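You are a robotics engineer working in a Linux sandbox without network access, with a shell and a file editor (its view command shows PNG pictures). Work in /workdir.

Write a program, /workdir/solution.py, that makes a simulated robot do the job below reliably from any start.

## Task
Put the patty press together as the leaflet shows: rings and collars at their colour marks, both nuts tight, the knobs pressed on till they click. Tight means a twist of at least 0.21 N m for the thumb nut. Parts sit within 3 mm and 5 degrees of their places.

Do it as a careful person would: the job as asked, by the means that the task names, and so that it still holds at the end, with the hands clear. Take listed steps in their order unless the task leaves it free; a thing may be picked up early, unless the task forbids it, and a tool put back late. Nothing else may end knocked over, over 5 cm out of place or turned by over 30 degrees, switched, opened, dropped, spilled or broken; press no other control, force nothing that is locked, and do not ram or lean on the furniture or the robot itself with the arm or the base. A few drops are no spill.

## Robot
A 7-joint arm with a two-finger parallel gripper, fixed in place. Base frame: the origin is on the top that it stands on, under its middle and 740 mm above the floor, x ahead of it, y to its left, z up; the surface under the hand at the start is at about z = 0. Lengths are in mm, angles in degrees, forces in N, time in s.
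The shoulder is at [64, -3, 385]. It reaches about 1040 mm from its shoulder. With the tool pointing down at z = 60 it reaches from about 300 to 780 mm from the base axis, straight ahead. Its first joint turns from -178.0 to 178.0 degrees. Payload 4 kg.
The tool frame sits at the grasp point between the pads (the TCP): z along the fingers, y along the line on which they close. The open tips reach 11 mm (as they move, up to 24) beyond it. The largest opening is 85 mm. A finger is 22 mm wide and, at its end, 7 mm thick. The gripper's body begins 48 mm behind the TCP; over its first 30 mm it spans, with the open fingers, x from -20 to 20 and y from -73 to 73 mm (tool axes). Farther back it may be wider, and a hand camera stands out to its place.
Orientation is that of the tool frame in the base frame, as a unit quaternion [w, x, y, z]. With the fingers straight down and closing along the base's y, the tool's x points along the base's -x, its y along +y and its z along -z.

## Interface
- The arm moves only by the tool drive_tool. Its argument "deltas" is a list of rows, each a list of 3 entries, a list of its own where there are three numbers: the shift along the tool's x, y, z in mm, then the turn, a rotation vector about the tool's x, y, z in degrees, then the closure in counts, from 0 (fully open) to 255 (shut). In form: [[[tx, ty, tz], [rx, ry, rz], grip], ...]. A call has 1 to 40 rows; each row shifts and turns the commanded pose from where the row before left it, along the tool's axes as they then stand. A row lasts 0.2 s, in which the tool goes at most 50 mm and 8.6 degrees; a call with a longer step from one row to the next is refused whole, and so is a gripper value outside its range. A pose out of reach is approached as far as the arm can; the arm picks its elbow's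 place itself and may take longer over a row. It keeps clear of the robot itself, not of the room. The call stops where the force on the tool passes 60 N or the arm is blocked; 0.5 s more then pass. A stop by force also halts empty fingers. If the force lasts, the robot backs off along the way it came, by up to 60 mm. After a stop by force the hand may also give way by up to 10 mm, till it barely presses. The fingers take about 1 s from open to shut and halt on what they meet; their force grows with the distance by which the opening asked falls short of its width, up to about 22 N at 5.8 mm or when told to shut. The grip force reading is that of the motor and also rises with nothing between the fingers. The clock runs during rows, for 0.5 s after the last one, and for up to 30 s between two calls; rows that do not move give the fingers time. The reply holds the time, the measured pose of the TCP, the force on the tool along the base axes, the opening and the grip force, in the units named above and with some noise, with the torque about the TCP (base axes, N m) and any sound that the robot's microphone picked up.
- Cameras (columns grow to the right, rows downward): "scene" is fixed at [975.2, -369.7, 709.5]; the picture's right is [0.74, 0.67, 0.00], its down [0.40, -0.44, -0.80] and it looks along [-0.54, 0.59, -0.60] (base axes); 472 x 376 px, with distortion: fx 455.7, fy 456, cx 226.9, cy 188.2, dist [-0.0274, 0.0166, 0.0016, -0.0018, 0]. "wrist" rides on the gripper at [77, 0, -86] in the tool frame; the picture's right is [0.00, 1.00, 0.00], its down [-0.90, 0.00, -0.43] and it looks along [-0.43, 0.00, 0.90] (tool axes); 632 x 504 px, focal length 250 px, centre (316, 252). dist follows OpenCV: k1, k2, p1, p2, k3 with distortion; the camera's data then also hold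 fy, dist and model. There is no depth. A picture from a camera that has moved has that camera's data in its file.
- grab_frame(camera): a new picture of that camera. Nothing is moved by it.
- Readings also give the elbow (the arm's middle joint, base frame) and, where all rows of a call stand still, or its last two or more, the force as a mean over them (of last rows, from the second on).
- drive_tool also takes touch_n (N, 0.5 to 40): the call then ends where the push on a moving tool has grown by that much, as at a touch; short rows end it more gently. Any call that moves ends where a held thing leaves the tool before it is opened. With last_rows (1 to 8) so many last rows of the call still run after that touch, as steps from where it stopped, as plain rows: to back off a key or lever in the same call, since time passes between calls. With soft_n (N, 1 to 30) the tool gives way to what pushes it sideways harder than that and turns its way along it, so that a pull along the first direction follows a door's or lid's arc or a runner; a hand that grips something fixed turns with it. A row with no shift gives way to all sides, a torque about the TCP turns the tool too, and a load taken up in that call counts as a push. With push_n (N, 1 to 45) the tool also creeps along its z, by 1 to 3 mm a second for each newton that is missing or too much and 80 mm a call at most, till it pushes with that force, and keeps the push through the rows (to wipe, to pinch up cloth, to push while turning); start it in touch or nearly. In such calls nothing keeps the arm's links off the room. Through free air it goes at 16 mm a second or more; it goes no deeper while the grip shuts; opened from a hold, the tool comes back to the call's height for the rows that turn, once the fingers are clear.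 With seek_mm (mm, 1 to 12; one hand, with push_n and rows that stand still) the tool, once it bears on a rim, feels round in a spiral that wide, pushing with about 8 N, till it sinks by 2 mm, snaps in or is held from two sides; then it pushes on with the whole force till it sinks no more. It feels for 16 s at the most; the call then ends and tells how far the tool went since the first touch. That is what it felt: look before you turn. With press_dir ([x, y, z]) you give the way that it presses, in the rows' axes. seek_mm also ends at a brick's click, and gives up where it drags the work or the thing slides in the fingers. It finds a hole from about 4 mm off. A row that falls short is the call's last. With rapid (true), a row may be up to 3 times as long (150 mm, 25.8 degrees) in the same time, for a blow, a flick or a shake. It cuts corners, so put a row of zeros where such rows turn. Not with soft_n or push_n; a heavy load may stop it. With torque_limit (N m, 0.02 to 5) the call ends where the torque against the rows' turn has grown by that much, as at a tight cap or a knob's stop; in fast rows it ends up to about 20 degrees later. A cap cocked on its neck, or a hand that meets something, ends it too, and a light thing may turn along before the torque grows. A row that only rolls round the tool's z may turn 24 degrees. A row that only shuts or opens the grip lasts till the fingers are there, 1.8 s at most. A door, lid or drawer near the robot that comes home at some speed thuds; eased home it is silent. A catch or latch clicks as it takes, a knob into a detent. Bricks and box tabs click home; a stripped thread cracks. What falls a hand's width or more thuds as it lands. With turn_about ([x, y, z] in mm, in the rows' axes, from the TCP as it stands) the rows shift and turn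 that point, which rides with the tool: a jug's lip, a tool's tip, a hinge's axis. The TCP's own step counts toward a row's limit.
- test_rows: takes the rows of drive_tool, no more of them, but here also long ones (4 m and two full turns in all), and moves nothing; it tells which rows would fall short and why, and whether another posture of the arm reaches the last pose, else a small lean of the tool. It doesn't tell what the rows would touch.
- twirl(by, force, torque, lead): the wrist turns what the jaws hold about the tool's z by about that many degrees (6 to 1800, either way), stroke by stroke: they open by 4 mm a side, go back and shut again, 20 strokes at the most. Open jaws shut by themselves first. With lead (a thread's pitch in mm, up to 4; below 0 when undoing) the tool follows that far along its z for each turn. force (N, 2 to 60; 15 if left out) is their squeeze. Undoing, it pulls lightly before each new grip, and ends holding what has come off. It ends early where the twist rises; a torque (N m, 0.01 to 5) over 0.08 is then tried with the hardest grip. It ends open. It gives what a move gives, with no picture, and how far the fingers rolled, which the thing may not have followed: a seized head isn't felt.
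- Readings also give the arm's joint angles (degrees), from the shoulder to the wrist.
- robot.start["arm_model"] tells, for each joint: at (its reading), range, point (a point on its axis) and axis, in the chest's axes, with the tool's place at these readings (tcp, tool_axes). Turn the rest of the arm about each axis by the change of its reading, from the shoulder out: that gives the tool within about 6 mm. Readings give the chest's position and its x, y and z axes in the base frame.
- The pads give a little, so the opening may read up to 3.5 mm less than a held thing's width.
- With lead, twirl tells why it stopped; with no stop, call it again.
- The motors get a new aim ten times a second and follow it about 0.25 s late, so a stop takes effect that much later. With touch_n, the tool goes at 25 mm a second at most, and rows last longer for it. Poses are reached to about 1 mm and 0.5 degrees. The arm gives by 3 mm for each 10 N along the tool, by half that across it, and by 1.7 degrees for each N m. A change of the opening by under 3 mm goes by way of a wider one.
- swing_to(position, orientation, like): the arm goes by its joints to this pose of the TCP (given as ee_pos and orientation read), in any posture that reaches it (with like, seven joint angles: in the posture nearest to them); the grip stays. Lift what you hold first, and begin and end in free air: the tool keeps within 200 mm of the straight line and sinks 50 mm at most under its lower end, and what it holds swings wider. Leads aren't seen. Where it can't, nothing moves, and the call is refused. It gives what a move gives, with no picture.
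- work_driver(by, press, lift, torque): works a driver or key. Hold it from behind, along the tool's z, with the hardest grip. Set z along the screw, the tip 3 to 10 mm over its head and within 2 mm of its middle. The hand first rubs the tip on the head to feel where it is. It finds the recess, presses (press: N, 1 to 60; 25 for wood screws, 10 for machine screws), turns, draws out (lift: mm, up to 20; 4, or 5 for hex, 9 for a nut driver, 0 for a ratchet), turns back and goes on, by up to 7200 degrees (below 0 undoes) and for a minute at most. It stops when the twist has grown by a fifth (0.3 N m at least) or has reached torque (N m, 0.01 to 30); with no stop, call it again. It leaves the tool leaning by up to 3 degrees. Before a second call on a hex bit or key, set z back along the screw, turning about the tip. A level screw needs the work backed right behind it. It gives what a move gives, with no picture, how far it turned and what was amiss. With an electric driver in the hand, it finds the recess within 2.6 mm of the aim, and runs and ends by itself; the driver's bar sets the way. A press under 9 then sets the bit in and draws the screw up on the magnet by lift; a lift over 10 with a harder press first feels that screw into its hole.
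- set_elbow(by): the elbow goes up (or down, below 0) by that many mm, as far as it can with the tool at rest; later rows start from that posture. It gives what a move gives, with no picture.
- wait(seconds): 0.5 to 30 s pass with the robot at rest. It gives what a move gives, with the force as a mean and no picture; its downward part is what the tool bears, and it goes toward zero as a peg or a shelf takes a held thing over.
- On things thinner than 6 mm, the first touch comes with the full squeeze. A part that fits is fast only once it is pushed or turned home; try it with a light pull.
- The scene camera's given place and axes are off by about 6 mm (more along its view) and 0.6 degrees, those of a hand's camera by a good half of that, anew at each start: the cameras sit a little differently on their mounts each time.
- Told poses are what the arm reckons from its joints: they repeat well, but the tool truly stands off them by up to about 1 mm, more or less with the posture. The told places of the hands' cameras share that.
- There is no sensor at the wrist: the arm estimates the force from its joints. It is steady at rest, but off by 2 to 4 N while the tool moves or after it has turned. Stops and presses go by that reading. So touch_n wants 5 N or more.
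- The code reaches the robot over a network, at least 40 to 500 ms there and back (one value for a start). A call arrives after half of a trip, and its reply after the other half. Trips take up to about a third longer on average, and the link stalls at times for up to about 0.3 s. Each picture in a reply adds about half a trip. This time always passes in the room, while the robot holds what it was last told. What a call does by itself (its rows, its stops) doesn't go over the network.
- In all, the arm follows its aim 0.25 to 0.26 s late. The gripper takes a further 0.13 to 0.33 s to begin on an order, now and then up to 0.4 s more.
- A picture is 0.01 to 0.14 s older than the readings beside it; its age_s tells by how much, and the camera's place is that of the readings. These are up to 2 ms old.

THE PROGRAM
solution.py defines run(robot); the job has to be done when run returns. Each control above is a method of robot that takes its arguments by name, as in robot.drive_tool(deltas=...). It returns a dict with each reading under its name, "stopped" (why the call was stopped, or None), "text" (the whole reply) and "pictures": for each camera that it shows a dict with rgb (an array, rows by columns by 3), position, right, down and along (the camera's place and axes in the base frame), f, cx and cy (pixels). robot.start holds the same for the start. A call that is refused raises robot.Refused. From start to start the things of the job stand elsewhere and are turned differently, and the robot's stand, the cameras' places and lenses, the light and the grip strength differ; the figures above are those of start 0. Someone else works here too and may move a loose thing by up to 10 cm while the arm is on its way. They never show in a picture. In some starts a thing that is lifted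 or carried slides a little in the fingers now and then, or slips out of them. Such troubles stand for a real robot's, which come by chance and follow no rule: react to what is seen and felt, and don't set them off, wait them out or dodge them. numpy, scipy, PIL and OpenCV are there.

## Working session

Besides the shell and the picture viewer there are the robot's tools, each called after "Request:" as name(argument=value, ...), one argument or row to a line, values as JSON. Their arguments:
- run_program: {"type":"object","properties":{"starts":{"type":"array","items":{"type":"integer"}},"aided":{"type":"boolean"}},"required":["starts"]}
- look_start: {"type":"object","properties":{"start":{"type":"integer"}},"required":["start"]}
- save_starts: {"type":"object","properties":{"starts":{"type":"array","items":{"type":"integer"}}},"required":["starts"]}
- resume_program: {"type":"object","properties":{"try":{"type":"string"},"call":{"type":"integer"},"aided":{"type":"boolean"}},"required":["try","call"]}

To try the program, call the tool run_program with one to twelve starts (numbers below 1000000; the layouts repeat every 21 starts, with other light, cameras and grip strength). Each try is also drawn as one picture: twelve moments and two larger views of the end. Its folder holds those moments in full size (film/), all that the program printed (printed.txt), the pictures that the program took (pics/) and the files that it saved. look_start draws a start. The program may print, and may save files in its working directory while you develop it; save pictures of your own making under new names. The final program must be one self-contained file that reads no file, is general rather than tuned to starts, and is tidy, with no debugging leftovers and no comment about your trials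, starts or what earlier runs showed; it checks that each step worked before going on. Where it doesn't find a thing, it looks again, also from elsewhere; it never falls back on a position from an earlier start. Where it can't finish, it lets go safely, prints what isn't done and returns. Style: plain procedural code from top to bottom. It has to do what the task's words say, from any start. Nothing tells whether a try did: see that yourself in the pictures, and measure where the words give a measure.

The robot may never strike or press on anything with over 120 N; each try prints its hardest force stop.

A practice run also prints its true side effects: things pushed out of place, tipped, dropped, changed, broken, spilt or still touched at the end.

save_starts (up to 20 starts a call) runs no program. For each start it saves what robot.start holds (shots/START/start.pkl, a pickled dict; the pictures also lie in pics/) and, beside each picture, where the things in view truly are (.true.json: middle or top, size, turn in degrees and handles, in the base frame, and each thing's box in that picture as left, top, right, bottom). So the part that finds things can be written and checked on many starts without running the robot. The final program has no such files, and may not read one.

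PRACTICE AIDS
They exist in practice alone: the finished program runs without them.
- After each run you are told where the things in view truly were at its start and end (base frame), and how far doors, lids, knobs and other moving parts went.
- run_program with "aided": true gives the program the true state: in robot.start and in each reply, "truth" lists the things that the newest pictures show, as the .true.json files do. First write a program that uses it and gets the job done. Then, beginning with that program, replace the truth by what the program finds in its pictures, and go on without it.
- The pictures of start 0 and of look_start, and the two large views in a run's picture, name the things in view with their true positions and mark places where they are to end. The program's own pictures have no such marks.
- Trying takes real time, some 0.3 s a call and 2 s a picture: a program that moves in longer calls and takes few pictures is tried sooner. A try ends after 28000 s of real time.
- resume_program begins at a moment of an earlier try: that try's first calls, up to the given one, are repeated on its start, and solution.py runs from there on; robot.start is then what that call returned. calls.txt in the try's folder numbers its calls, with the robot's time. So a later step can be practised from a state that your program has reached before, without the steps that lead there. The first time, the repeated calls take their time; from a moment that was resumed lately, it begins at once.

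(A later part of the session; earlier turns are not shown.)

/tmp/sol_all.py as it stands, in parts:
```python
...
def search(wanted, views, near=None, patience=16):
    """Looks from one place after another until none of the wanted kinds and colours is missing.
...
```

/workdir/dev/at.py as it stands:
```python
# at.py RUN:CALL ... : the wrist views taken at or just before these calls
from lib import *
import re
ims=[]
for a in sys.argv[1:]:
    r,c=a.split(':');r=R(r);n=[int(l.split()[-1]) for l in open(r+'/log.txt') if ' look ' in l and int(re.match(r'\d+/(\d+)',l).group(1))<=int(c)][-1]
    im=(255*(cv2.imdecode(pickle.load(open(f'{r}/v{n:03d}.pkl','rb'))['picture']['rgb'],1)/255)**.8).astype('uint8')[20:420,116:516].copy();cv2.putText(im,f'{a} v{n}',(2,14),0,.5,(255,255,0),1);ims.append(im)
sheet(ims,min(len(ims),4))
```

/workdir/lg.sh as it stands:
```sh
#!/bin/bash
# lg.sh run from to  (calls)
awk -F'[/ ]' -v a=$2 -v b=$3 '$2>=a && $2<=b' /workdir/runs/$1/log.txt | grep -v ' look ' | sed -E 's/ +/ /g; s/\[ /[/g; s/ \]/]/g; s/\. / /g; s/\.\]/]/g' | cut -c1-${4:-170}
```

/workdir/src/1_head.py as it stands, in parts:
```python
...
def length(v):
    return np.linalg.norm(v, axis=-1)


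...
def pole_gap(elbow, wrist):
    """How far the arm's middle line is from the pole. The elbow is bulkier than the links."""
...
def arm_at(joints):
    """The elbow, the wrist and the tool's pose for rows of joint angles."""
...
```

Request:
run_program(
  starts=[108,112,113,116,120,122,123,125],
  aided=true,
)

```text
start 108: the program ran to its end; ended at 1169 s after 715 calls; force stops 0; side effects: none; picture: runs/024_start108/film.png
truly, at the start (base frame, mm): press base middle [335.0, 355.0, 49.0], turned 0.0 degrees; mould disc middle [346.0, 161.0, 6.0], turned -158.0 degrees; red mould ring middle [122.0, 320.0, 24.0], turned 0.0 degrees; press plunger middle [-54.0, 463.0, 50.0], turned -89.0 degrees; red stem collar middle [593.0, 220.0, 15.0], turned 0.0 degrees; mould disc middle [-151.0, 359.0, 6.0], turned 132.0 degrees; yellow mould ring middle [-52.0, 320.0, 24.0], turned 0.0 degrees; press plunger middle [45.0, 402.0, 50.0], turned -125.0 degrees; yellow stem collar middle [644.0, 245.0, 15.0], turned 155.0 degrees; mould disc middle [252.0, 254.0, 6.0], turned 14.0 degrees; green mould ring middle [35.0, 320.0, 24.0], turned 0.0 degrees; press plunger middle [160.0, 425.0, 50.0], turned -15.0 degrees; green stem collar middle [497.0, 246.0, 11.0], turned -76.0 degrees; spacer sleeve middle [439.0, 164.0, 29.0], turned 4.0 degrees; spacer sleeve middle [801.0, 168.0, 29.0], turned -48.0 degrees; press bridge middle [725.0, 325.0, 25.0], turned 90.0 degrees
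truly, at the end (base frame, mm): press base middle [335.0, 355.0, 49.0], turned 0.0 degrees; red mould ring middle [267.0, 355.0, 30.0], turned -37.0 degrees; press plunger middle [404.0, 356.0, 67.0], turned 64.0 degrees; red stem collar middle [267.0, 356.0, 89.0], turned 27.0 degrees; yellow mould ring middle [335.0, 355.0, 30.0], turned -69.0 degrees; press plunger middle [335.0, 356.0, 67.0], turned -179.0 degrees; yellow stem collar middle [335.0, 356.0, 89.0], turned 155.0 degrees; green mould ring middle [403.0, 355.0, 30.0], turned -90.0 degrees; press plunger middle [267.0, 356.0, 67.0], turned -57.0 degrees; green stem collar middle [404.0, 356.0, 89.0], turned 25.0 degrees; spacer sleeve middle [215.0, 355.0, 43.0], turned 32.0 degrees; spacer sleeve middle [454.0, 355.0, 43.0], turned -42.0 degrees; press bridge middle [336.0, 355.0, 77.0], turned 180.0 degrees; plunger knob middle [335.0, 356.0, 111.0], turned -174.0 degrees; plunger knob middle [267.0, 356.0, 111.0], turned -137.0 degrees; plunger knob middle [404.0, 356.0, 111.0], turned -112.0 degrees
The press is put together.
20 fitted; cpu 148 rss 343 | search8@36; DROP plunger@183; insertfail@184; notfitted plunger@186; search8@206; setdown True@223; search0@228; pickfail plunger@238; search0@243; pickfail plunger@253; search0@258; slid plunger [ 0.1  0.  -3.1]@270; insertfail@272; setdown True@278; search0@283; slid plunger [ 0.   0.3 -4.2]@295; slid plunger [-5.1  0.1  5.9]@299; insertfail@299; setdown True@305; search0@310; pickfail plunger@322; search0@328; setdown True@461; search0@466; DROP nut@476; insertfail@477; notfitted nut@479; search0@483; travelfail@570; insertfail@570; travelfail@570; setdown False@570; setdown True@575; search0@580; travelfail@589; insertfail@589; notfitted collar@591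; search0@595

start 112: the program ran to its end; ended at 1207 s after 561 calls; force stops 0; side effects: none; picture: runs/024_start112/film.png
truly, at the start (base frame, mm): press base middle [351.0, 262.0, 49.0], turned 84.0 degrees; mould disc middle [-219.0, 450.0, 6.0], turned -39.0 degrees; red mould ring middle [100.0, 294.0, 24.0], turned 171.0 degrees; press plunger middle [-49.0, 444.0, 50.0], turned -43.0 degrees; red stem collar middle [552.0, 167.0, 7.0], turned 134.0 degrees; mould disc middle [185.0, 235.0, 6.0], turned -136.0 degrees; yellow mould ring middle [-165.0, 330.0, 21.0], turned 106.0 degrees; press plunger middle [73.0, 388.0, 50.0], turned -31.0 degrees; yellow stem collar middle [632.0, 195.0, 15.0], turned -16.0 degrees; mould disc middle [169.0, 386.0, 6.0], turned -103.0 degrees; green mould ring middle [-30.0, 329.0, 24.0], turned 179.0 degrees; press plunger middle [185.0, 95.0, 42.0], turned 171.0 degrees; green stem collar middle [485.0, 220.0, 15.0], turned 0.0 degrees; spacer sleeve middle [567.0, 570.0, 29.0], turned 19.0 degrees; spacer sleeve middle [763.0, 374.0, 29.0], turned 41.0 degrees; press bridge middle [675.0, 325.0, 25.0], turned 90.0 degrees
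truly, at the end (base frame, mm): press base middle [351.0, 262.0, 49.0], turned 84.0 degrees; red mould ring middle [345.0, 194.0, 30.0], turned 122.0 degrees; press plunger middle [344.0, 194.0, 67.0], turned -174.0 degrees; red stem collar middle [344.0, 195.0, 89.0], turned 166.0 degrees; yellow mould ring middle [352.0, 261.0, 30.0], turned 16.0 degrees; press plunger middle [358.0, 330.0, 67.0], turned 103.0 degrees; yellow stem collar middle [352.0, 262.0, 89.0], turned -40.0 degrees; green mould ring middle [358.0, 330.0, 30.0], turned 68.0 degrees; press plunger middle [352.0, 262.0, 67.0], turned -134.0 degrees; green stem collar middle [358.0, 330.0, 89.0], turned -16.0 degrees; spacer sleeve middle [339.0, 143.0, 43.0], turned -165.0 degrees; spacer sleeve middle [363.0, 382.0, 43.0], turned -64.0 degrees; press bridge middle [351.0, 262.0, 77.0], turned 84.0 degrees; plunger knob middle [344.0, 194.0, 111.0], turned -33.0 degrees; plunger knob middle [352.0, 262.0, 111.0], turned -25.0 degrees; plunger knob middle [358.0, 330.0, 111.0], turned -21.0 degrees
The press is put together.
20 fitted; cpu 176 rss 362 | search14@47; DROP disc@74; insertfail@75; notfitted disc@77; search0@81; DROP plunger@181; insertfail@182; notfitted plunger@184; search4@196; setdown True@247; search2@256; DROP bridge@321; insertfail@322; notfitted bridge@324; search2@332; slid collar [-0.1 -0.1 -1.5]@444; pickfail collar@476; search0@482

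start 113: the program ran to its end; ended at 1452 s after 710 calls; force stops 0; side effects: none; picture: runs/024_start113/film.png
truly, at the start (base frame, mm): press base middle [341.0, 367.0, 49.0], turned 7.0 degrees; red mould ring middle [90.0, 305.0, 24.0], turned -178.0 degrees; press plunger middle [-87.0, 451.0, 50.0], turned 8.0 degrees; red stem collar middle [555.0, 242.0, 15.0], turned -98.0 degrees; mould disc middle [310.0, 91.0, 6.0], turned 63.0 degrees; yellow mould ring middle [-63.0, 339.0, 24.0], turned -162.0 degrees; press plunger middle [37.0, 450.0, 50.0], turned 146.0 degrees; yellow stem collar middle [630.0, 225.0, 15.0], turned 15.0 degrees; mould disc middle [294.0, 223.0, 6.0], turned 134.0 degrees; green mould ring middle [12.0, 317.0, 24.0], turned -4.0 degrees; press plunger middle [118.0, 408.0, 50.0], turned -80.0 degrees; green stem collar middle [477.0, 263.0, 7.0], turned -21.0 degrees; spacer sleeve middle [419.0, 126.0, 29.0], turned 19.0 degrees; spacer sleeve middle [464.0, 171.0, 29.0], turned 100.0 degrees; press bridge middle [725.0, 325.0, 25.0], turned 90.0 degrees; plunger knob middle [535.0, 290.0, 21.0], turned 0.0 degrees
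truly, at the end (base frame, mm): press base middle [341.0, 367.0, 49.0], turned 7.0 degrees; red mould ring middle [272.0, 357.0, 30.0], turned 69.0 degrees; press plunger middle [341.0, 367.0, 67.0], turned -119.0 degrees; red stem collar middle [555.0, 242.0, 15.0], turned -98.0 degrees; yellow mould ring middle [341.0, 367.0, 30.0], turned 150.0 degrees; press plunger middle [271.0, 357.0, 67.0], turned 90.0 degrees; yellow stem collar middle [630.0, 225.0, 15.0], turned 15.0 degrees; green mould ring middle [408.0, 375.0, 30.0], turned -59.0 degrees; press plunger middle [409.0, 375.0, 67.0], turned 104.0 degrees; green stem collar middle [477.0, 263.0, 7.0], turned -21.0 degrees; spacer sleeve middle [221.0, 352.0, 43.0], turned 135.0 degrees; spacer sleeve middle [460.0, 382.0, 43.0], turned 25.0 degrees; press bridge middle [635.0, 375.0, 24.0], turned 108.0 degrees; plunger knob middle [260.0, 220.0, 13.0], turned -45.0 degrees; plunger knob middle [410.0, 151.0, 13.0], turned -25.0 degrees; plunger knob middle [360.0, 230.0, 13.0], turned -119.0 degrees
Not done: the black bridge could not be put at its place. Still to be fitted: bridge, nut, nut, collar, collar, collar, knob, knob, knob
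11 fitted; cpu 471 rss 427 | search6@30; DROP plunger@144; insertfail@145; notfitted plunger@147; search16['plunger']@186; disturbed False 4@202; slid plunger [17.  -0.4 -1.9]@215; search32@305; pickfail plunger@308; search8@329; bump@336; pickfail plunger@336; search2@345; setdown True@362; search0@367; DROP plunger@379; insertfail@380; notfitted plunger@382; search2@390; setdown True@406; search0@411; disturbed False 4@420; slid plunger [0.1 0.2 1.2]@430; DROP sleeve@447; insertfail@448; notfitted sleeve@450; search8@470; setdown True@505; search0@510; disturbed False 4@518; DROP bridge@546; insertfail@547; notfitted bridge@549; search2@557; nomove@561; search0@566; nomove@566; setdown True@579; search0@584; nomove@588; search0@593; nomove@593; setdown True@606; search0@611; nomove@615; search0@620; nomove@620; setdown True@633; search0@638; nomove@643; search0@648; nomove@648; search0@653; nomove@653; search0@658

start 116: the program ran to its end; ended at 1408 s after 766 calls; force stops 0; side effects: none; picture: runs/024_start116/film.png
truly, at the start (base frame, mm): press base middle [339.0, 369.0, 49.0], turned -5.0 degrees; mould disc middle [196.0, 87.0, 6.0], turned -4.0 degrees; red mould ring middle [139.0, 274.0, 24.0], turned -166.0 degrees; press plunger middle [-119.0, 389.0, 46.0], turned -171.0 degrees; red stem collar middle [586.0, 161.0, 11.0], turned 175.0 degrees; mould disc middle [235.0, 217.0, 6.0], turned -36.0 degrees; yellow mould ring middle [-58.0, 257.0, 24.0], turned 179.0 degrees; press plunger middle [-177.0, 294.0, 42.0], turned 158.0 degrees; yellow stem collar middle [662.0, 186.0, 15.0], turned -113.0 degrees; mould disc middle [399.0, 136.0, 6.0], turned 103.0 degrees; green mould ring middle [30.0, 320.0, 24.0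], turned 110.0 degrees; press plunger middle [338.0, 212.0, 42.0], turned -88.0 degrees; green stem collar middle [543.0, 186.0, 15.0], turned 90.0 degrees; spacer sleeve middle [391.0, 224.0, 29.0], turned -95.0 degrees; spacer sleeve middle [533.0, 531.0, 29.0], turned 3.0 degrees; press bridge middle [725.0, 325.0, 25.0], turned 90.0 degrees
truly, at the end (base frame, mm): press base middle [339.0, 369.0, 49.0], turned -5.0 degrees; red mould ring middle [272.0, 374.0, 30.0], turned 140.0 degrees; press plunger middle [339.0, 370.0, 67.0], turned 161.0 degrees; red stem collar middle [272.0, 375.0, 89.0], turned -79.0 degrees; yellow mould ring middle [339.0, 371.0, 30.0], turned 124.0 degrees; press plunger middle [273.0, 375.0, 67.0], turned 118.0 degrees; yellow stem collar middle [339.0, 370.0, 89.0], turned -118.0 degrees; green mould ring middle [407.0, 365.0, 30.0], turned 10.0 degrees; press plunger middle [407.0, 365.0, 67.0], turned -39.0 degrees; green stem collar middle [407.0, 365.0, 89.0], turned 49.0 degrees; spacer sleeve middle [459.0, 360.0, 43.0], turned -83.0 degrees; spacer sleeve middle [219.0, 379.0, 43.0], turned -12.0 degrees; press bridge middle [340.0, 370.0, 77.0], turned 175.0 degrees; plunger knob middle [407.0, 365.0, 111.0], turned -33.0 degrees; plunger knob middle [273.0, 375.0, 111.0], turned -4.0 degrees; plunger knob middle [339.0, 370.0, 111.0], turned -14.0 degrees
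The press is put together.
20 fitted; cpu 196 rss 367 | search8@36; pickfail plunger@145; search0@150; DROP plunger@162; insertfail@163; notfitted plunger@165; search4@177; slid plunger [-1.1  0.   1.1]@192; slid plunger [-2.1  0.   3.5]@230; setdown True@233; search0@238; DROP plunger@250; insertfail@251; notfitted plunger@253; search0['sleeve']@257; pickfail plunger@262; search2@270; setdown True@287; search2@296; setdown True@347; search0@352; DROP nut@399; insertfail@400; notfitted nut@402; search6@418; setdown True@432; search4@445; setdown True@503; search2@512; pickfail nut@514; search0@518; setdown True@574; search0@579; DROP collar@589; insertfail@590; notfitted collar@592; search16['collar']@629

start 120: the program ran to its end; ended at 1070 s after 482 calls; force stops 0; side effects: none; picture: runs/024_start120/film.png
truly, at the start (base frame, mm): press base middle [235.0, 305.0, 49.0], turned 0.0 degrees; red mould ring middle [53.0, 296.0, 24.0], turned 100.0 degrees; press plunger middle [-267.0, 381.0, 42.0], turned -107.0 degrees; red stem collar middle [518.0, 161.0, 15.0], turned -33.0 degrees; mould disc middle [-141.0, 356.0, 14.0], turned 91.0 degrees; yellow mould ring middle [-152.0, 270.0, 24.0], turned 0.0 degrees; press plunger middle [-46.0, 395.0, 50.0], turned -123.0 degrees; yellow stem collar middle [559.0, 148.0, 15.0], turned 8.0 degrees; mould disc middle [319.0, 142.0, 6.0], turned -40.0 degrees; green mould ring middle [-33.0, 284.0, 24.0], turned -89.0 degrees; press plunger middle [192.0, 203.0, 42.0], turned -11.0 degrees; green stem collar middle [417.0, 203.0, 15.0], turned -24.0 degrees; spacer sleeve middle [249.0, 390.0, 29.0], turned -21.0 degrees; spacer sleeve middle [545.0, 345.0, 37.0], turned -151.0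 degrees; press bridge middle [618.0, 282.0, 25.0], turned 90.0 degrees; plunger knob middle [435.0, 268.0, 21.0], turned -34.0 degrees
truly, at the end (base frame, mm): press base middle [235.0, 305.0, 49.0], turned 0.0 degrees; red mould ring middle [167.0, 305.0, 30.0], turned 92.0 degrees; press plunger middle [303.0, 305.0, 67.0], turned 148.0 degrees; red stem collar middle [167.0, 305.0, 89.0], turned 67.0 degrees; yellow mould ring middle [234.0, 304.0, 30.0], turned -144.0 degrees; press plunger middle [234.0, 305.0, 67.0], turned -146.0 degrees; yellow stem collar middle [235.0, 305.0, 89.0], turned 54.0 degrees; green mould ring middle [304.0, 305.0, 30.0], turned -160.0 degrees; press plunger middle [167.0, 305.0, 67.0], turned -11.0 degrees; green stem collar middle [303.0, 305.0, 89.0], turned 57.0 degrees; spacer sleeve middle [355.0, 305.0, 43.0], turned 105.0 degrees; spacer sleeve middle [115.0, 305.0, 43.0], turned -79.0 degrees; press bridge middle [235.0, 305.0, 77.0], turned 180.0 degrees; plunger knob middle [234.0, 305.0, 111.0], turned 11.0 degrees; plunger knob middle [167.0, 305.0, 111.0], turned 28.0 degrees; plunger knob middle [303.0, 305.0, 111.0], turned -131.0 degrees
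The press is put together.
20 fitted; cpu 79 rss 316 | search4@27; DROP plunger@166; insertfail@167; notfitted plunger@169; search2@177

start 122: the program ran to its end; ended at 1620 s after 758 calls; force stops 0; side effects: none; picture: runs/024_start122/film.png
truly, at the start (base frame, mm): press base middle [332.0, 382.0, 49.0], turned -4.0 degrees; mould disc middle [183.0, 128.0, 6.0], turned 39.0 degrees; red mould ring middle [138.0, 305.0, 24.0], turned 116.0 degrees; press plunger middle [-119.0, 455.0, 46.0], turned 68.0 degrees; red stem collar middle [577.0, 198.0, 15.0], turned -52.0 degrees; mould disc middle [380.0, 150.0, 6.0], turned -57.0 degrees; yellow mould ring middle [-114.0, 312.0, 21.0], turned -168.0 degrees; press plunger middle [16.0, 424.0, 50.0], turned 100.0 degrees; yellow stem collar middle [640.0, 195.0, 15.0], turned 170.0 degrees; mould disc middle [264.0, 187.0, 6.0], turned 61.0 degrees; green mould ring middle [35.0, 320.0, 24.0], turned 0.0 degrees; press plunger middle [127.0, 394.0, 50.0], turned 86.0 degrees; green stem collar middle [465.0, 175.0, 7.0], turned -162.0 degrees; spacer sleeve middle [367.0, 228.0, 29.0], turned -161.0 degrees; spacer sleeve middle [661.0, 367.0, 37.0], turned -67.0 degrees; press bridge middle [725.0, 325.0, 25.0], turned 90.0 degrees
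truly, at the end (base frame, mm): press base middle [332.0, 382.0, 49.0], turned -4.0 degrees; red mould ring middle [265.0, 387.0, 30.0], turned 121.0 degrees; press plunger middle [400.0, 377.0, 67.0], turned -31.0 degrees; red stem collar middle [264.0, 387.0, 89.0], turned 24.0 degrees; yellow mould ring middle [332.0, 382.0, 30.0], turned 139.0 degrees; press plunger middle [264.0, 387.0, 67.0], turned 15.0 degrees; yellow stem collar middle [332.0, 382.0, 89.0], turned 99.0 degrees; green mould ring middle [400.0, 378.0, 30.0], turned -60.0 degrees; press plunger middle [332.0, 383.0, 67.0], turned 66.0 degrees; green stem collar middle [400.0, 378.0, 89.0], turned -120.0 degrees; spacer sleeve middle [212.0, 390.0, 43.0], turned 56.0 degrees; spacer sleeve middle [451.0, 374.0, 43.0], turned -28.0 degrees; press bridge middle [331.0, 382.0, 77.0], turned 176.0 degrees; plunger knob middle [264.0, 387.0, 111.0], turned 41.0 degrees; plunger knob middle [332.0, 383.0, 111.0], turned -5.0 degrees; plunger knob middle [323.0, 457.0, 16.0], turned 137.0 degrees
Not done: the black knob could not be put at its place. Still to be fitted: knob
19 fitted; cpu 376 rss 376 | search6@30; pickfail plunger@138; search0@142; DROP collar@370; insertfail@371; notfitted collar@373; search0@377; setdown True@390; search0@395; DROP knob@456; insertfail@457; notfitted knob@459; search8@479; nomove@496; search8@517; nomove@517; search10@543; nomove@543; search4@556; nomove@556; search6@573; nomove@573; search16@611; nomove@611; search6@628; nomove@628; search2@637; nomove@637; search0@642; nomove@642; search2@651; nomove@651; search2@660; nomove@660; search0@665; nomove@665; search4@678; nomove@678; search2@687; nomove@687; search2@696; nomove@696; search0@701; nomove@701; search8@724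; nomove@724; search2@733; nomove@733; search0@738; nomove@738; search4@751; nomove@751; search0@756

start 123: the program ran to its end; ended at 1792 s after 982 calls; force stops 0; side effects: none; picture: runs/024_start123/film.png
truly, at the start (base frame, mm): press base middle [335.0, 355.0, 49.0], turned 0.0 degrees; mould disc middle [223.0, 225.0, 6.0], turned 48.0 degrees; red mould ring middle [122.0, 320.0, 24.0], turned 0.0 degrees; press plunger middle [-86.0, 441.0, 50.0], turned 162.0 degrees; red stem collar middle [574.0, 245.0, 15.0], turned 126.0 degrees; mould disc middle [278.0, 112.0, 6.0], turned -178.0 degrees; yellow mould ring middle [-170.0, 362.0, 16.0], turned 21.0 degrees; press plunger middle [42.0, 436.0, 50.0], turned 137.0 degrees; yellow stem collar middle [631.0, 194.0, 15.0], turned -94.0 degrees; mould disc middle [361.0, 225.0, 6.0], turned -104.0 degrees; green mould ring middle [-17.0, 330.0, 24.0], turned -13.0 degrees; press plunger middle [146.0, 443.0, 50.0], turned 70.0 degrees; green stem collar middle [541.0, 201.0, 15.0], turned 78.0 degrees; spacer sleeve middle [549.0, 550.0, 29.0], turned -101.0 degrees; spacer sleeve middle [479.0, 375.0, 21.0], turned 33.0 degrees; press bridge middle [725.0, 325.0, 25.0], turned 90.0 degrees
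truly, at the end (base frame, mm): press base middle [335.0, 355.0, 49.0], turned 0.0 degrees; red mould ring middle [267.0, 356.0, 30.0], turned -26.0 degrees; press plunger middle [403.0, 355.0, 67.0], turned 148.0 degrees; red stem collar middle [267.0, 355.0, 89.0], turned 174.0 degrees; yellow mould ring middle [335.0, 355.0, 30.0], turned -124.0 degrees; press plunger middle [335.0, 355.0, 67.0], turned 84.0 degrees; yellow stem collar middle [335.0, 356.0, 89.0], turned -58.0 degrees; green mould ring middle [403.0, 354.0, 30.0], turned -96.0 degrees; press plunger middle [267.0, 355.0, 67.0], turned 25.0 degrees; green stem collar middle [403.0, 354.0, 89.0], turned 109.0 degrees; spacer sleeve middle [216.0, 355.0, 43.0], turned -3.0 degrees; spacer sleeve middle [456.0, 355.0, 43.0], turned 165.0 degrees; press bridge middle [335.0, 355.0, 77.0], turned -180.0 degrees; plunger knob middle [335.0, 355.0, 111.0], turned -11.0 degrees; plunger knob middle [394.0, 423.0, 16.0], turned 117.0 degrees; plunger knob middle [267.0, 355.0, 111.0], turned 90.0 degrees
Not done: the black knob could not be put at its place. Still to be fitted: knob
19 fitted; cpu 418 rss 371 | search8@34; DROP disc@62; insertfail@63; notfitted disc@65; search0@69; slid disc [-4.9 -0.1 -9.9]@99; insertfail@99; setdown False@99; slid disc [ 2.3  0.1 15.3]@101; travelfail@102; setdown False@102; search0@107; setdown True@123; search2@132; setdown True@149; search0@154; pickfail disc@161; search0@166; insertfail@181; notfitted disc@185; search0@189; DROP plunger@304; insertfail@305; notfitted plunger@307; search4@319; bump@327; pickfail plunger@327; search2@336; setdown True@354; search0@359; travelfail@387; setdown False@387; search0@392; setdown True@428; search2@437; slid sleeve [-0.1 -0.1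  7.3]@449; DROP collar@569; insertfail@570; notfitted collar@572; search16['collar']@609; DROP knob@678; insertfail@679; notfitted knob@681; search0@685; setdown True@717; search0@722; DROP knob@732; insertfail@734; notfitted knob@736; search2@744; travelfail@754; setdown False@754; search0@7

start 125: the program ran to its end; ended at 2252 s after 960 calls; force stops 0; side effects: none; picture: runs/024_start125/film.png
truly, at the start (base frame, mm): press base middle [335.0, 305.0, 49.0], turned 0.0 degrees; mould disc middle [153.0, 379.0, 14.0], turned -54.0 degrees; red mould ring middle [122.0, 270.0, 24.0], turned 0.0 degrees; press plunger middle [-34.0, 346.0, 50.0], turned -163.0 degrees; red stem collar middle [587.0, 148.0, 15.0], turned 179.0 degrees; mould disc middle [314.0, 68.0, 6.0], turned 52.0 degrees; yellow mould ring middle [-173.0, 289.0, 16.0], turned -148.0 degrees; press plunger middle [47.0, 390.0, 50.0], turned -24.0 degrees; yellow stem collar middle [654.0, 144.0, 15.0], turned 118.0 degrees; mould disc middle [372.0, 168.0, 6.0], turned 80.0 degrees; green mould ring middle [16.0, 273.0, 24.0], turned -93.0 degrees; press plunger middle [226.0, 153.0, 42.0], turned -35.0 degrees; green stem collar middle [492.0, 127.0, 7.0], turned 115.0 degrees; spacer sleeve middle [827.0, 233.0, 29.0], turned -110.0 degrees; spacer sleeve middle [529.0, 456.0, 29.0], turned 94.0 degrees; press bridge middle [725.0, 275.0, 25.0], turned 90.0 degrees
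truly, at the end (base frame, mm): press base middle [335.0, 305.0, 49.0], turned 0.0 degrees; red mould ring middle [268.0, 305.0, 30.0], turned 0.0 degrees; press plunger middle [404.0, 305.0, 67.0], turned -143.0 degrees; red stem collar middle [267.0, 307.0, 89.0], turned 180.0 degrees; yellow mould ring middle [335.0, 305.0, 30.0], turned 28.0 degrees; press plunger middle [335.0, 306.0, 67.0], turned -141.0 degrees; yellow stem collar middle [335.0, 306.0, 89.0], turned 109.0 degrees; green mould ring middle [404.0, 305.0, 30.0], turned 160.0 degrees; press plunger middle [267.0, 306.0, 67.0], turned 2.0 degrees; green stem collar middle [404.0, 305.0, 89.0], turned 70.0 degrees; spacer sleeve middle [455.0, 305.0, 43.0], turned -96.0 degrees; spacer sleeve middle [215.0, 304.0, 43.0], turned 82.0 degrees; press bridge middle [336.0, 305.0, 77.0], turned 180.0 degrees; plunger knob middle [267.0, 306.0, 111.0], turned 23.0 degrees; plunger knob middle [335.0, 306.0, 111.0], turned 81.0 degrees; plunger knob middle [404.0, 305.0, 111.0], turned 17.0 degrees
The press is put together.
20 fitted; cpu 487 rss 400 | search10@38; DROP plunger@154; insertfail@155; notfitted plunger@157; search8@177; pickfail plunger@187; search0@192; DROP plunger@221; insertfail@222; notfitted plunger@224; search4@236; bump@244; pickfail plunger@244; search4@258; bump@265; pickfail plunger@265; search0@270; nomove@272; search2@281; bump@286; pickfail plunger@286; search2@295; setdown True@310; search2@319; travelfail@330; setdown False@330; search6@347; setdown True@362; search2@371; slid plunger [0.1 0.2 1.1]@383; pickfail plunger@392; search2@400; bump@407; pickfail plunger@407; search2@416; setdown True@433; search2@442; DROP plunger@454; insertfail@455; notfitted plunger@457; search2@465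; pickfail plunger@471; search4@484; bump@491; pickfail plunger@491; search16['plunger']@531; search2@548; pickfail plunger@552; search2@561; pickfail plunger@569; search6@587; setdown True@604; search2@613; pickfail sleeve@659; se
```

```bash
cd /workdir; ./lg.sh 024_start108 230 325 140 | grep -E 'pick|left|held|foot|stopped|!!' | cut -c1-150; ./lg.sh 024_start108 560 590 130 | grep -v sight | uniq -w 22 -c; python dev/at.py 024_start122:479 024_start122:517 024_start123:760 024_start113:557 024_start113:566 024_start125:243 024_start125:264 024_start125:406
```

```text
394/230 pick plunger [430.5 68 0] t0.0 s0.59 cost 2 lean 0 w 10 to [403.6 353.8 25] 0.0
405/238 !! pickfail plunger
409/243 !! search0
413/245 pick plunger [421.6 47.4 0] t0.0 s0.63 cost 1 lean 0 w 10 to [402.5 353.8 25] 0.0
423/253 drive [421.5 46.4 227.9] F [0.5 0.3 0.1] w 0.0 j [8 -79] stopped in row 6: the held thing left the tool; the commanded pose is 
423/253 !! pickfail plunger
427/258 !! search0
431/260 pick plunger [442.8 55.4 0] t0.0 s0.63 cost 3 lean 0 w 10 to [402.4 354.2 25] 0.0
447/270 held True plunger [-0.1 0.3 79.1] t177.4 s0.35 was 0.57 d [0.1 0 -3.1]
447/270 !! slid plunger [0.1 0 -3.1]
449/272 held False plunger [-0 0.2 79.2] t177.4 s0.29 was 0.35 d [0.1 -0.1 0]
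449/272 !! insertfail
449/272 foot [403.6 354.3 55.7] 0.2
453/275 held False plunger [0.4 0.3 79.2] t177.4 s0.29 was 0.29 d [0.5 0.1 -0]
458/277 drive [371.9 224.4 83] F [-0.1 0.4 1.8] w 9.6 j [38 -140] stopped in row 10: the force on the tool changed by as much as was ask 
459/278 !! setdown True
463/283 !! search0
467/285 pick plunger [370.7 221.9 -0] t0.0 s0.54 cost 5 lean 0 w 10 to [402.8 353.8 25] 0.0
479/295 held True plunger [0.7 0.5 78.1] t174.0 s0.41 was 0.53 d [0 0.3 -4.2]
479/295 !! slid plunger [0 0.3 -4.2]
481/297 held True plunger [0.8 0.5 78.1] t174.0 s0.41 was 0.41 d [0.1 0 0]
483/299 held False plunger [-4.2 0.6 84] t159.0 s0.26 was 0.41 d [-5.1 0.1 5.9]
483/299 !! slid plunger [-5.1 0.1 5.9]
483/299 !! insertfail
483/299 foot [402.7 358.2 48.5] 14.8
486/302 held False plunger [-4.5 0.5 84] t159.0 s0.26 was 0.26 d [-0.2 -0 -0]
491/304 drive [364.1 245.8 84.1] F [0.2 -1 1] w 9.6 j [56 -145] stopped in row 9: the force on the tool changed by as much as was aske 
492/305 !! setdown True
496/310 !! search0
503/314 pick plunger [372.1 213.5 0] t0.0 s0.85 cost 8 lean 0 w 10 to [402.7 354.3 25] 0.0
524/322 drive [372.6 213.9 216.9] F [0.4 -2 0.4] w 0.0 j [34 75] stopped in row 6: the held thing left the tool; the commanded pose is 
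524/322 !! pickfail plunger
      1 1018/560 drive [334.7 355.3 110] F [1.3 0.1 1.1] w 34.5 j [51 54] 
      1 1019/561 drive [334.7 355 168.3] F [0.9 -0.3 -0.5] w 34.5 j [51 54] 
      1 1019/562 base True d [-0.1 0] 0.05
      1 1019/562 fitted True collar [-0.2 0.9 82] t0.0 s0.60
      1 1019/562 == PUT collar green 68 cpu 135
      1 1019/562 pick collar [500.5 245.2 5.2] t30.1 s0.68 cost 11 lean 0 w 22 to [403.5 354.9 82] 0.0
      1 1025/563 swing [486 246 175] [32 36 -16 120 -92 -30 52] dq 1 w 34.5
      1 1027/565 drive [486.7 246.2 59.4] F [2.5 3.5 1.6] w 34.5 j [30 23] 
      1 1030/567 drive [485.9 245.7 30.4] F [-0.7 -0.2 -1.6] w 34.5 j [28 18] 
      1 1031/568 drive [485.9 246.5 30.3] F [-0.3 0.4 -0.9] w 21.6 j [28 18] 
      1 1034/570 drive [487.4 244.9 174.3] F [-0.8 -0.3 -0.5] w 21.6 j [32 54] 
     24 1034/570 REFUSED swing_to it found no way there; nothing moved {'position': [403.16033243387994, 355.2153959959745, 174.2172177821
      1 1034/570 !! travelfail
      1 1034/570 !! insertfail
      1 1034/570 foot [501.4 244.9 148.6] 29.2
     24 1034/570 REFUSED swing_to it found no way there; nothing moved {'position': [440.4329055418844, 40.135920192757254, 174.2169937252
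      1 1034/570 !! travelfail
      1 1034/570 !! setdown False
      1 1045/571 swing [410 140 174] [52 38 -2 125 -115 -45 23] dq 1 w 21.6
      1 1045/572 held True collar [0 0.3 29.2] t179.5 s0.68 was 0.68 d [0.1 -0 0]
      1 1048/573 drive [410.6 140 47] F [-0.4 -1.7 -0.9] w 21.6 j [56 -2] 
      1 1051/574 drive [410.8 139.7 28.8] F [0.7 0.1 1.4] w 21.6 j [57 -6] stopped in row 13: the force on the tool changed by as much as 
      1 1052/575 drive [410.8 139.7 28.7] F [1.2 0.1 1.2] w 34.5 j [57 -6] 
      1 1052/575 !! setdown True
      1 1054/576 drive [410.5 139.3 170.7] F [-0.5 0.5 0.9] w 34.5 j [52 23] 
      1 1055/577 drive [410.5 139.4 170.3] F [0.2 0.4 1] w 70.5 j [52 23] 
      1 1056/579 drive [438.9 168.3 170.5] F [-0.8 0.2 -0.9] w 70.5 j [50 29] 
      1 1056/580 searched [] knob [671.5 343.5 8] t0.0 s0.66 collar [427 124.1 -0] t0.0 s0.69
      1 1056/580 !! search0
      1 1056/580 undisturbed True 0
      1 1056/580 pick collar [427 124.1 -0] t0.0 s0.69 cost 7 lean 0 w 22 to [403.5 354.9 82] 0.0
      1 1064/581 swing [427 124 173] [18 31 0 116 0 33 -28] dq 0 w 70.5
      1 1067/583 drive [425.8 124.3 47.8] F [-2 1.3 -0.6] w 34.5 j [19 -27] 
      1 1069/585 drive [425.9 124.3 27.5] F [-0.4 0.5 0] w 34.5 j [19 -27] 
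      1 1070/586 drive [425.8 124.3 27.4] F [-0.1 0.3 0.3] w 21.6 j [19 -27] 
      1 1072/588 drive [425.5 124 172.4] F [-0.4 1 0] w 21.6 j [19 -27] 
      1 1076/589 swing [421 306 172] [40 38 0 99 0 43 30] dq 14 the held thing left the tool; the commanded pose is now the measured one t
      1 1076/589 !! travelfail
      1 1076/589 !! insertfail
      1 1076/589 foot [421.6 305.1 144.9] 0.1
      1 1077/590 drive [421.4 305.4 172.3] F [1.1 -2.7 1.1] w 33.9 j [40 30] 
```

View /workdir/pics/a.png

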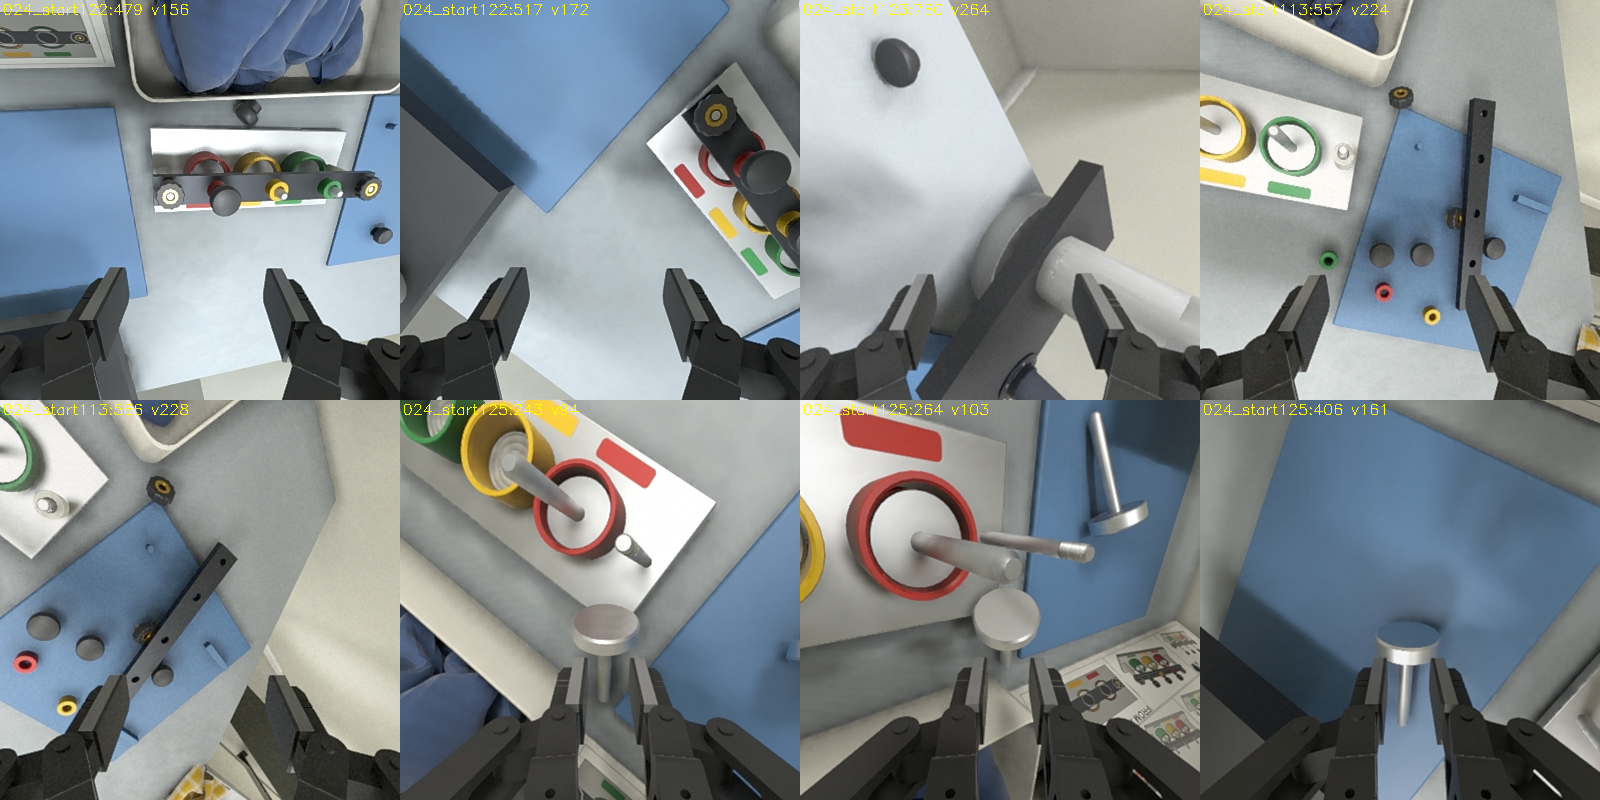

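```bash
cd /workdir/dev && cat > t32.py <<'E'
from lib import *
import re
D=[]
for r in sorted(glob.glob('/workdir/runs/02[1-9]_*')):
    j=None
    for l in open(r+'/log.txt'):
        if 'REFUSED swing' in l and j is not None:
            D.append((1,j,np.array(eval(re.search(r"'like': (\[.*?\])",l).group(1))),r[-12:]+':'+l.split()[0]))
        elif ' swing ' in l:
            k=np.array([float(x) for x in re.findall(r'\[(.*?)\]',l)[1].split()])
            if j is not None: D.append((0,j,k,r[-12:]+':'+l.split()[0]))
            j=k
        elif (' drive ' in l or ' twirl ' in l) and j is not None:
            j=j.copy();j[[0,6]]=[float(x) for x in re.findall(r'\[(.*?)\]',l)[2].split()]
F=[]
for y,a,b,t in D:
    e,w,p=arm_at(np.linspace(a,b,30));s=np.linspace(p[0][0],p[0][-1],30)
    F.append([y,a[5]*b[5]<0,a[5],b[5],length(p[0]-s).max(),min(p[0][0,2],p[0][-1,2])-p[0][:,2].min(),pole_gap(e,w).min(),abs(a[4]-b[4]),abs(a[6]-b[6]),p[0][:,2].min()])
F=np.array(F);pickle.dump((D,F),open('/tmp/sw.pkl','wb'))
for name,m in (('++',(F[:,2]>0)&(F[:,3]>0)),('+-',(F[:,2]>0)&(F[:,3]<=0)),('-+',(F[:,2]<=0)&(F[:,3]>0)),('--',(F[:,2]<=0)&(F[:,3]<=0))):
    print(name,'ok',(m&(F[:,0]==0)).sum(),'refused',(m&(F[:,0]==1)).sum())
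seen=set()
for (y,a,b,t),f in zip(D,F):
    if f[1] and y==0 and abs(b[5])>6: print('OK ',t,a.astype(int),b.astype(int),f[4:].round())
for (y,a,b,t),f in zip(D,F):
    if y and t not in seen and '117' not in t: seen.add(t);print('REF',t,a.astype(int),b.astype(int),f[4:].round())
E
python t32.py > /tmp/t32; head -4 /tmp/t32; grep -c OK /tmp/t32; grep OK /tmp/t32 | shuf -n 16 --random-source=/tmp/t32 | sed -E 's/ +/ /g'; grep REF /tmp/t32 | shuf -n 22 --random-source=/tmp/t32 | sed -E 's/ +/ /g'
```

```text
++ ok 3079 refused 32
+- ok 67 refused 7
-+ ok 67 refused 268
-- ok 85 refused 24
100
OK 024_start113:606/321 [ 26 24 -50 133 -131 -27 21] [ 35 29 -11 128 -73 32 57] [ 65. 0. 200. 58. 36. 210.]
OK 023_start130:790/371 [ 36 38 -35 132 -40 19 13] [ 69 30 -40 131 -91 -21 48] [ 36. 0. 144. 51. 35. 173.]
OK 024_start116:510/273 [ 57 37 33 98 137 -54 -73] [33 22 13 96 39 16 32] [159. 0. 184. 98. 105. 230.]
OK 024_start123:240/136 [ 54 41 34 102 51 12 -89] [ 49 33 54 131 111 -42 -31] [ 69. 0. 188. 60. 58. 190.]
OK 024_start120:159/67 [ 69 40 -38 130 -63 20 -24] [ 87 60 -75 127 -109 -37 3] [ 58. 1. 120. 46. 27. 161.]
OK 023_start105:1209/576 [ 85 42 -17 125 -58 37 -33] [ 64 48 -68 131 -103 -17 -10] [ 45. 0. 125. 45. 23. 171.]
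OK 023_start114:414/209 [ 17 32 20 101 -4 45 -152] [ 37 34 0 141 -46 -38 -138] [ 92. 19. 200. 42. 14. 170.]
OK 024_start123:255/144 [ 48 33 54 131 111 -42 -33] [ 57 38 35 124 83 11 -33] [ 27. 7. 184. 28. 0. 183.]
OK 023_start117:1323/643 [-12 8 -1 141 128 -59 69] [ 50 37 -34 111 92 36 71] [118. 0. 192. 36. 2. 239.]
OK 022_start121:453/191 [ 44 24 -22 120 -4 27 -129] [ 70 38 -32 130 -88 -58 -77] [136. 1. 161. 84. 52. 199.]
OK 023_start105:170/72 [ 48 29 20 124 -4 30 80] [ 46 23 -38 140 -84 -36 1] [113. 7. 186. 80. 79. 167.]
OK 021_start144:228/105 [ 63 31 -4 126 -68 7 -2] [ 81 47 -59 111 -129 -46 4] [101. 10. 136. 61. 6. 160.]
OK 021_start129:955/457 [ 35 38 -11 112 -60 -4 -97] [ 47 40 1 96 1 44 -47] [ 68. 4. 195. 61. 50. 168.]
OK 024_start125:1374/590 [ 59 41 32 94 152 -55 -96] [ 48 41 11 102 82 15 -20] [110. 4. 181. 70. 76. 198.]
OK 021_start144:983/440 [ 53 36 1 104 -1 41 -105] [ 49 37 31 115 105 -30 29] [149. 1. 189. 106. 134. 174.]
OK 021_start137:371/176 [ 53 33 -20 128 -54 -34 -16] [ 49 30 -7 112 -34 7 -54] [ 20. 0. 189. 20. 38. 222.]
REF 024_start108:357/217 [ 87 66 -52 113 -108 -102 -3] [ 64 8 27 127 -43 16 99] [172. 9. 120. 65. 102. 156.]
REF 021_start144:994/447 [ 48 37 31 115 105 -30 27] [ 12 36 -17 91 15 17 75] [ 77. 0. 194. 89. 49. 185.]
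REF 023_start121:384/153 [ 62 43 77 139 119 -49 -4] [ 58 38 36 122 63 -5 35] [ 45. 7. 176. 56. 40. 171.]
REF 021_start144:1013/448 [ 42 37 20 112 82 -11 53] [ 16 35 -17 107 0 47 133] [104. 19. 198. 82. 81. 167.]
REF 022_start138:977/437 [ 67 35 14 120 92 -25 -69] [ 77 30 -19 119 18 33 2] [ 88. 4. 120. 74. 72. 170.]
REF 024_start120:170/74 [ 87 60 -75 127 -109 -37 5] [ 43 20 -14 135 -31 31 104] [157. 5. 120. 78. 100. 157.]
REF 021_start120:167/70 [ 88 61 -74 123 62 39 22] [ 63 33 -41 116 31 58 -53] [ 63. 16. 117. 30. 75. 145.]
REF 024_start123:571/348 [ 46 24 -24 117 -98 -30 -23] [ 18 34 0 113 -30 61 -26] [115. 6. 190. 68. 4. 211.]
REF 023_start105:1229/585 [ 42 46 -63 140 -64 -29 57] [ 2 44 -32 105 -11 77 -40] [128. 0. 166. 52. 98. 169.]
REF 023_start105:284/134 [ 16 32 -56 139 -108 -44 -107] [ 27 28 -22 129 -57 3 -128] [ 42. 1. 200. 50. 22. 180.]
REF 021_start144:242/113 [ 73 30 -27 130 -86 -15 8] [ 47 36 0 101 -9 43 -67] [119. 0. 132. 76. 75. 181.]
REF 024_start116:954/497 [ 80 43 -16 134 72 58 2] [ 54 52 12 92 21 70 -147] [ 18. 0. 139. 51. 149. 170.]
REF 022_start148:716/342 [14 44 0 85 -8 45 98] [ 61 29 19 132 91 -26 128] [149. 0. 166. 100. 30. 174.]
REF 021_start137:356/174 [ 78 41 -69 117 -134 -49 9] [ 67 40 -43 137 -75 10 -24] [ 76. 3. 127. 58. 34. 182.]
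REF 024_start108:1034/570 [ 32 36 -16 120 -92 -30 54] [46 40 0 94 0 45 43] [148. 3. 195. 92. 10. 172.]
REF 022_start137:402/182 [ 53 27 -26 132 -76 -14 -44] [ 48 31 0 99 -9 48 -91] [ 99. 0. 182. 67. 48. 199.]
REF 023_start114:619/324 [ -1 25 26 137 75 3 -43] [ -2 32 0 121 31 57 23] [ 48. 0. 200. 44. 67. 193.]
REF 022_start121:512/217 [ 70 33 -24 123 -102 -13 -64] [ 42 30 0 108 -32 46 -65] [ 99. 0. 152. 70. 2. 178.]
REF 022_start131:232/133 [ 68 38 -48 129 -69 -18 -52] [ 47 36 0 101 -9 43 -67] [118. 6. 153. 59. 15. 175.]
REF 024_start120:193/76 [ 59 13 -13 141 -16 -8 -33] [ 82 36 16 113 21 38 58] [ 51. 6. 123. 38. 91. 166.]
REF 023_start114:614/323 [-27 29 19 141 105 -39 -37] [-12 9 -4 141 76 -2 -10] [ 21. 0. 200. 28. 27. 176.]
REF 023_start121:164/59 [ 88 66 -52 119 -93 -101 3] [ 13 13 -10 136 -26 22 48] [183. 10. 117. 66. 46. 150.]
```

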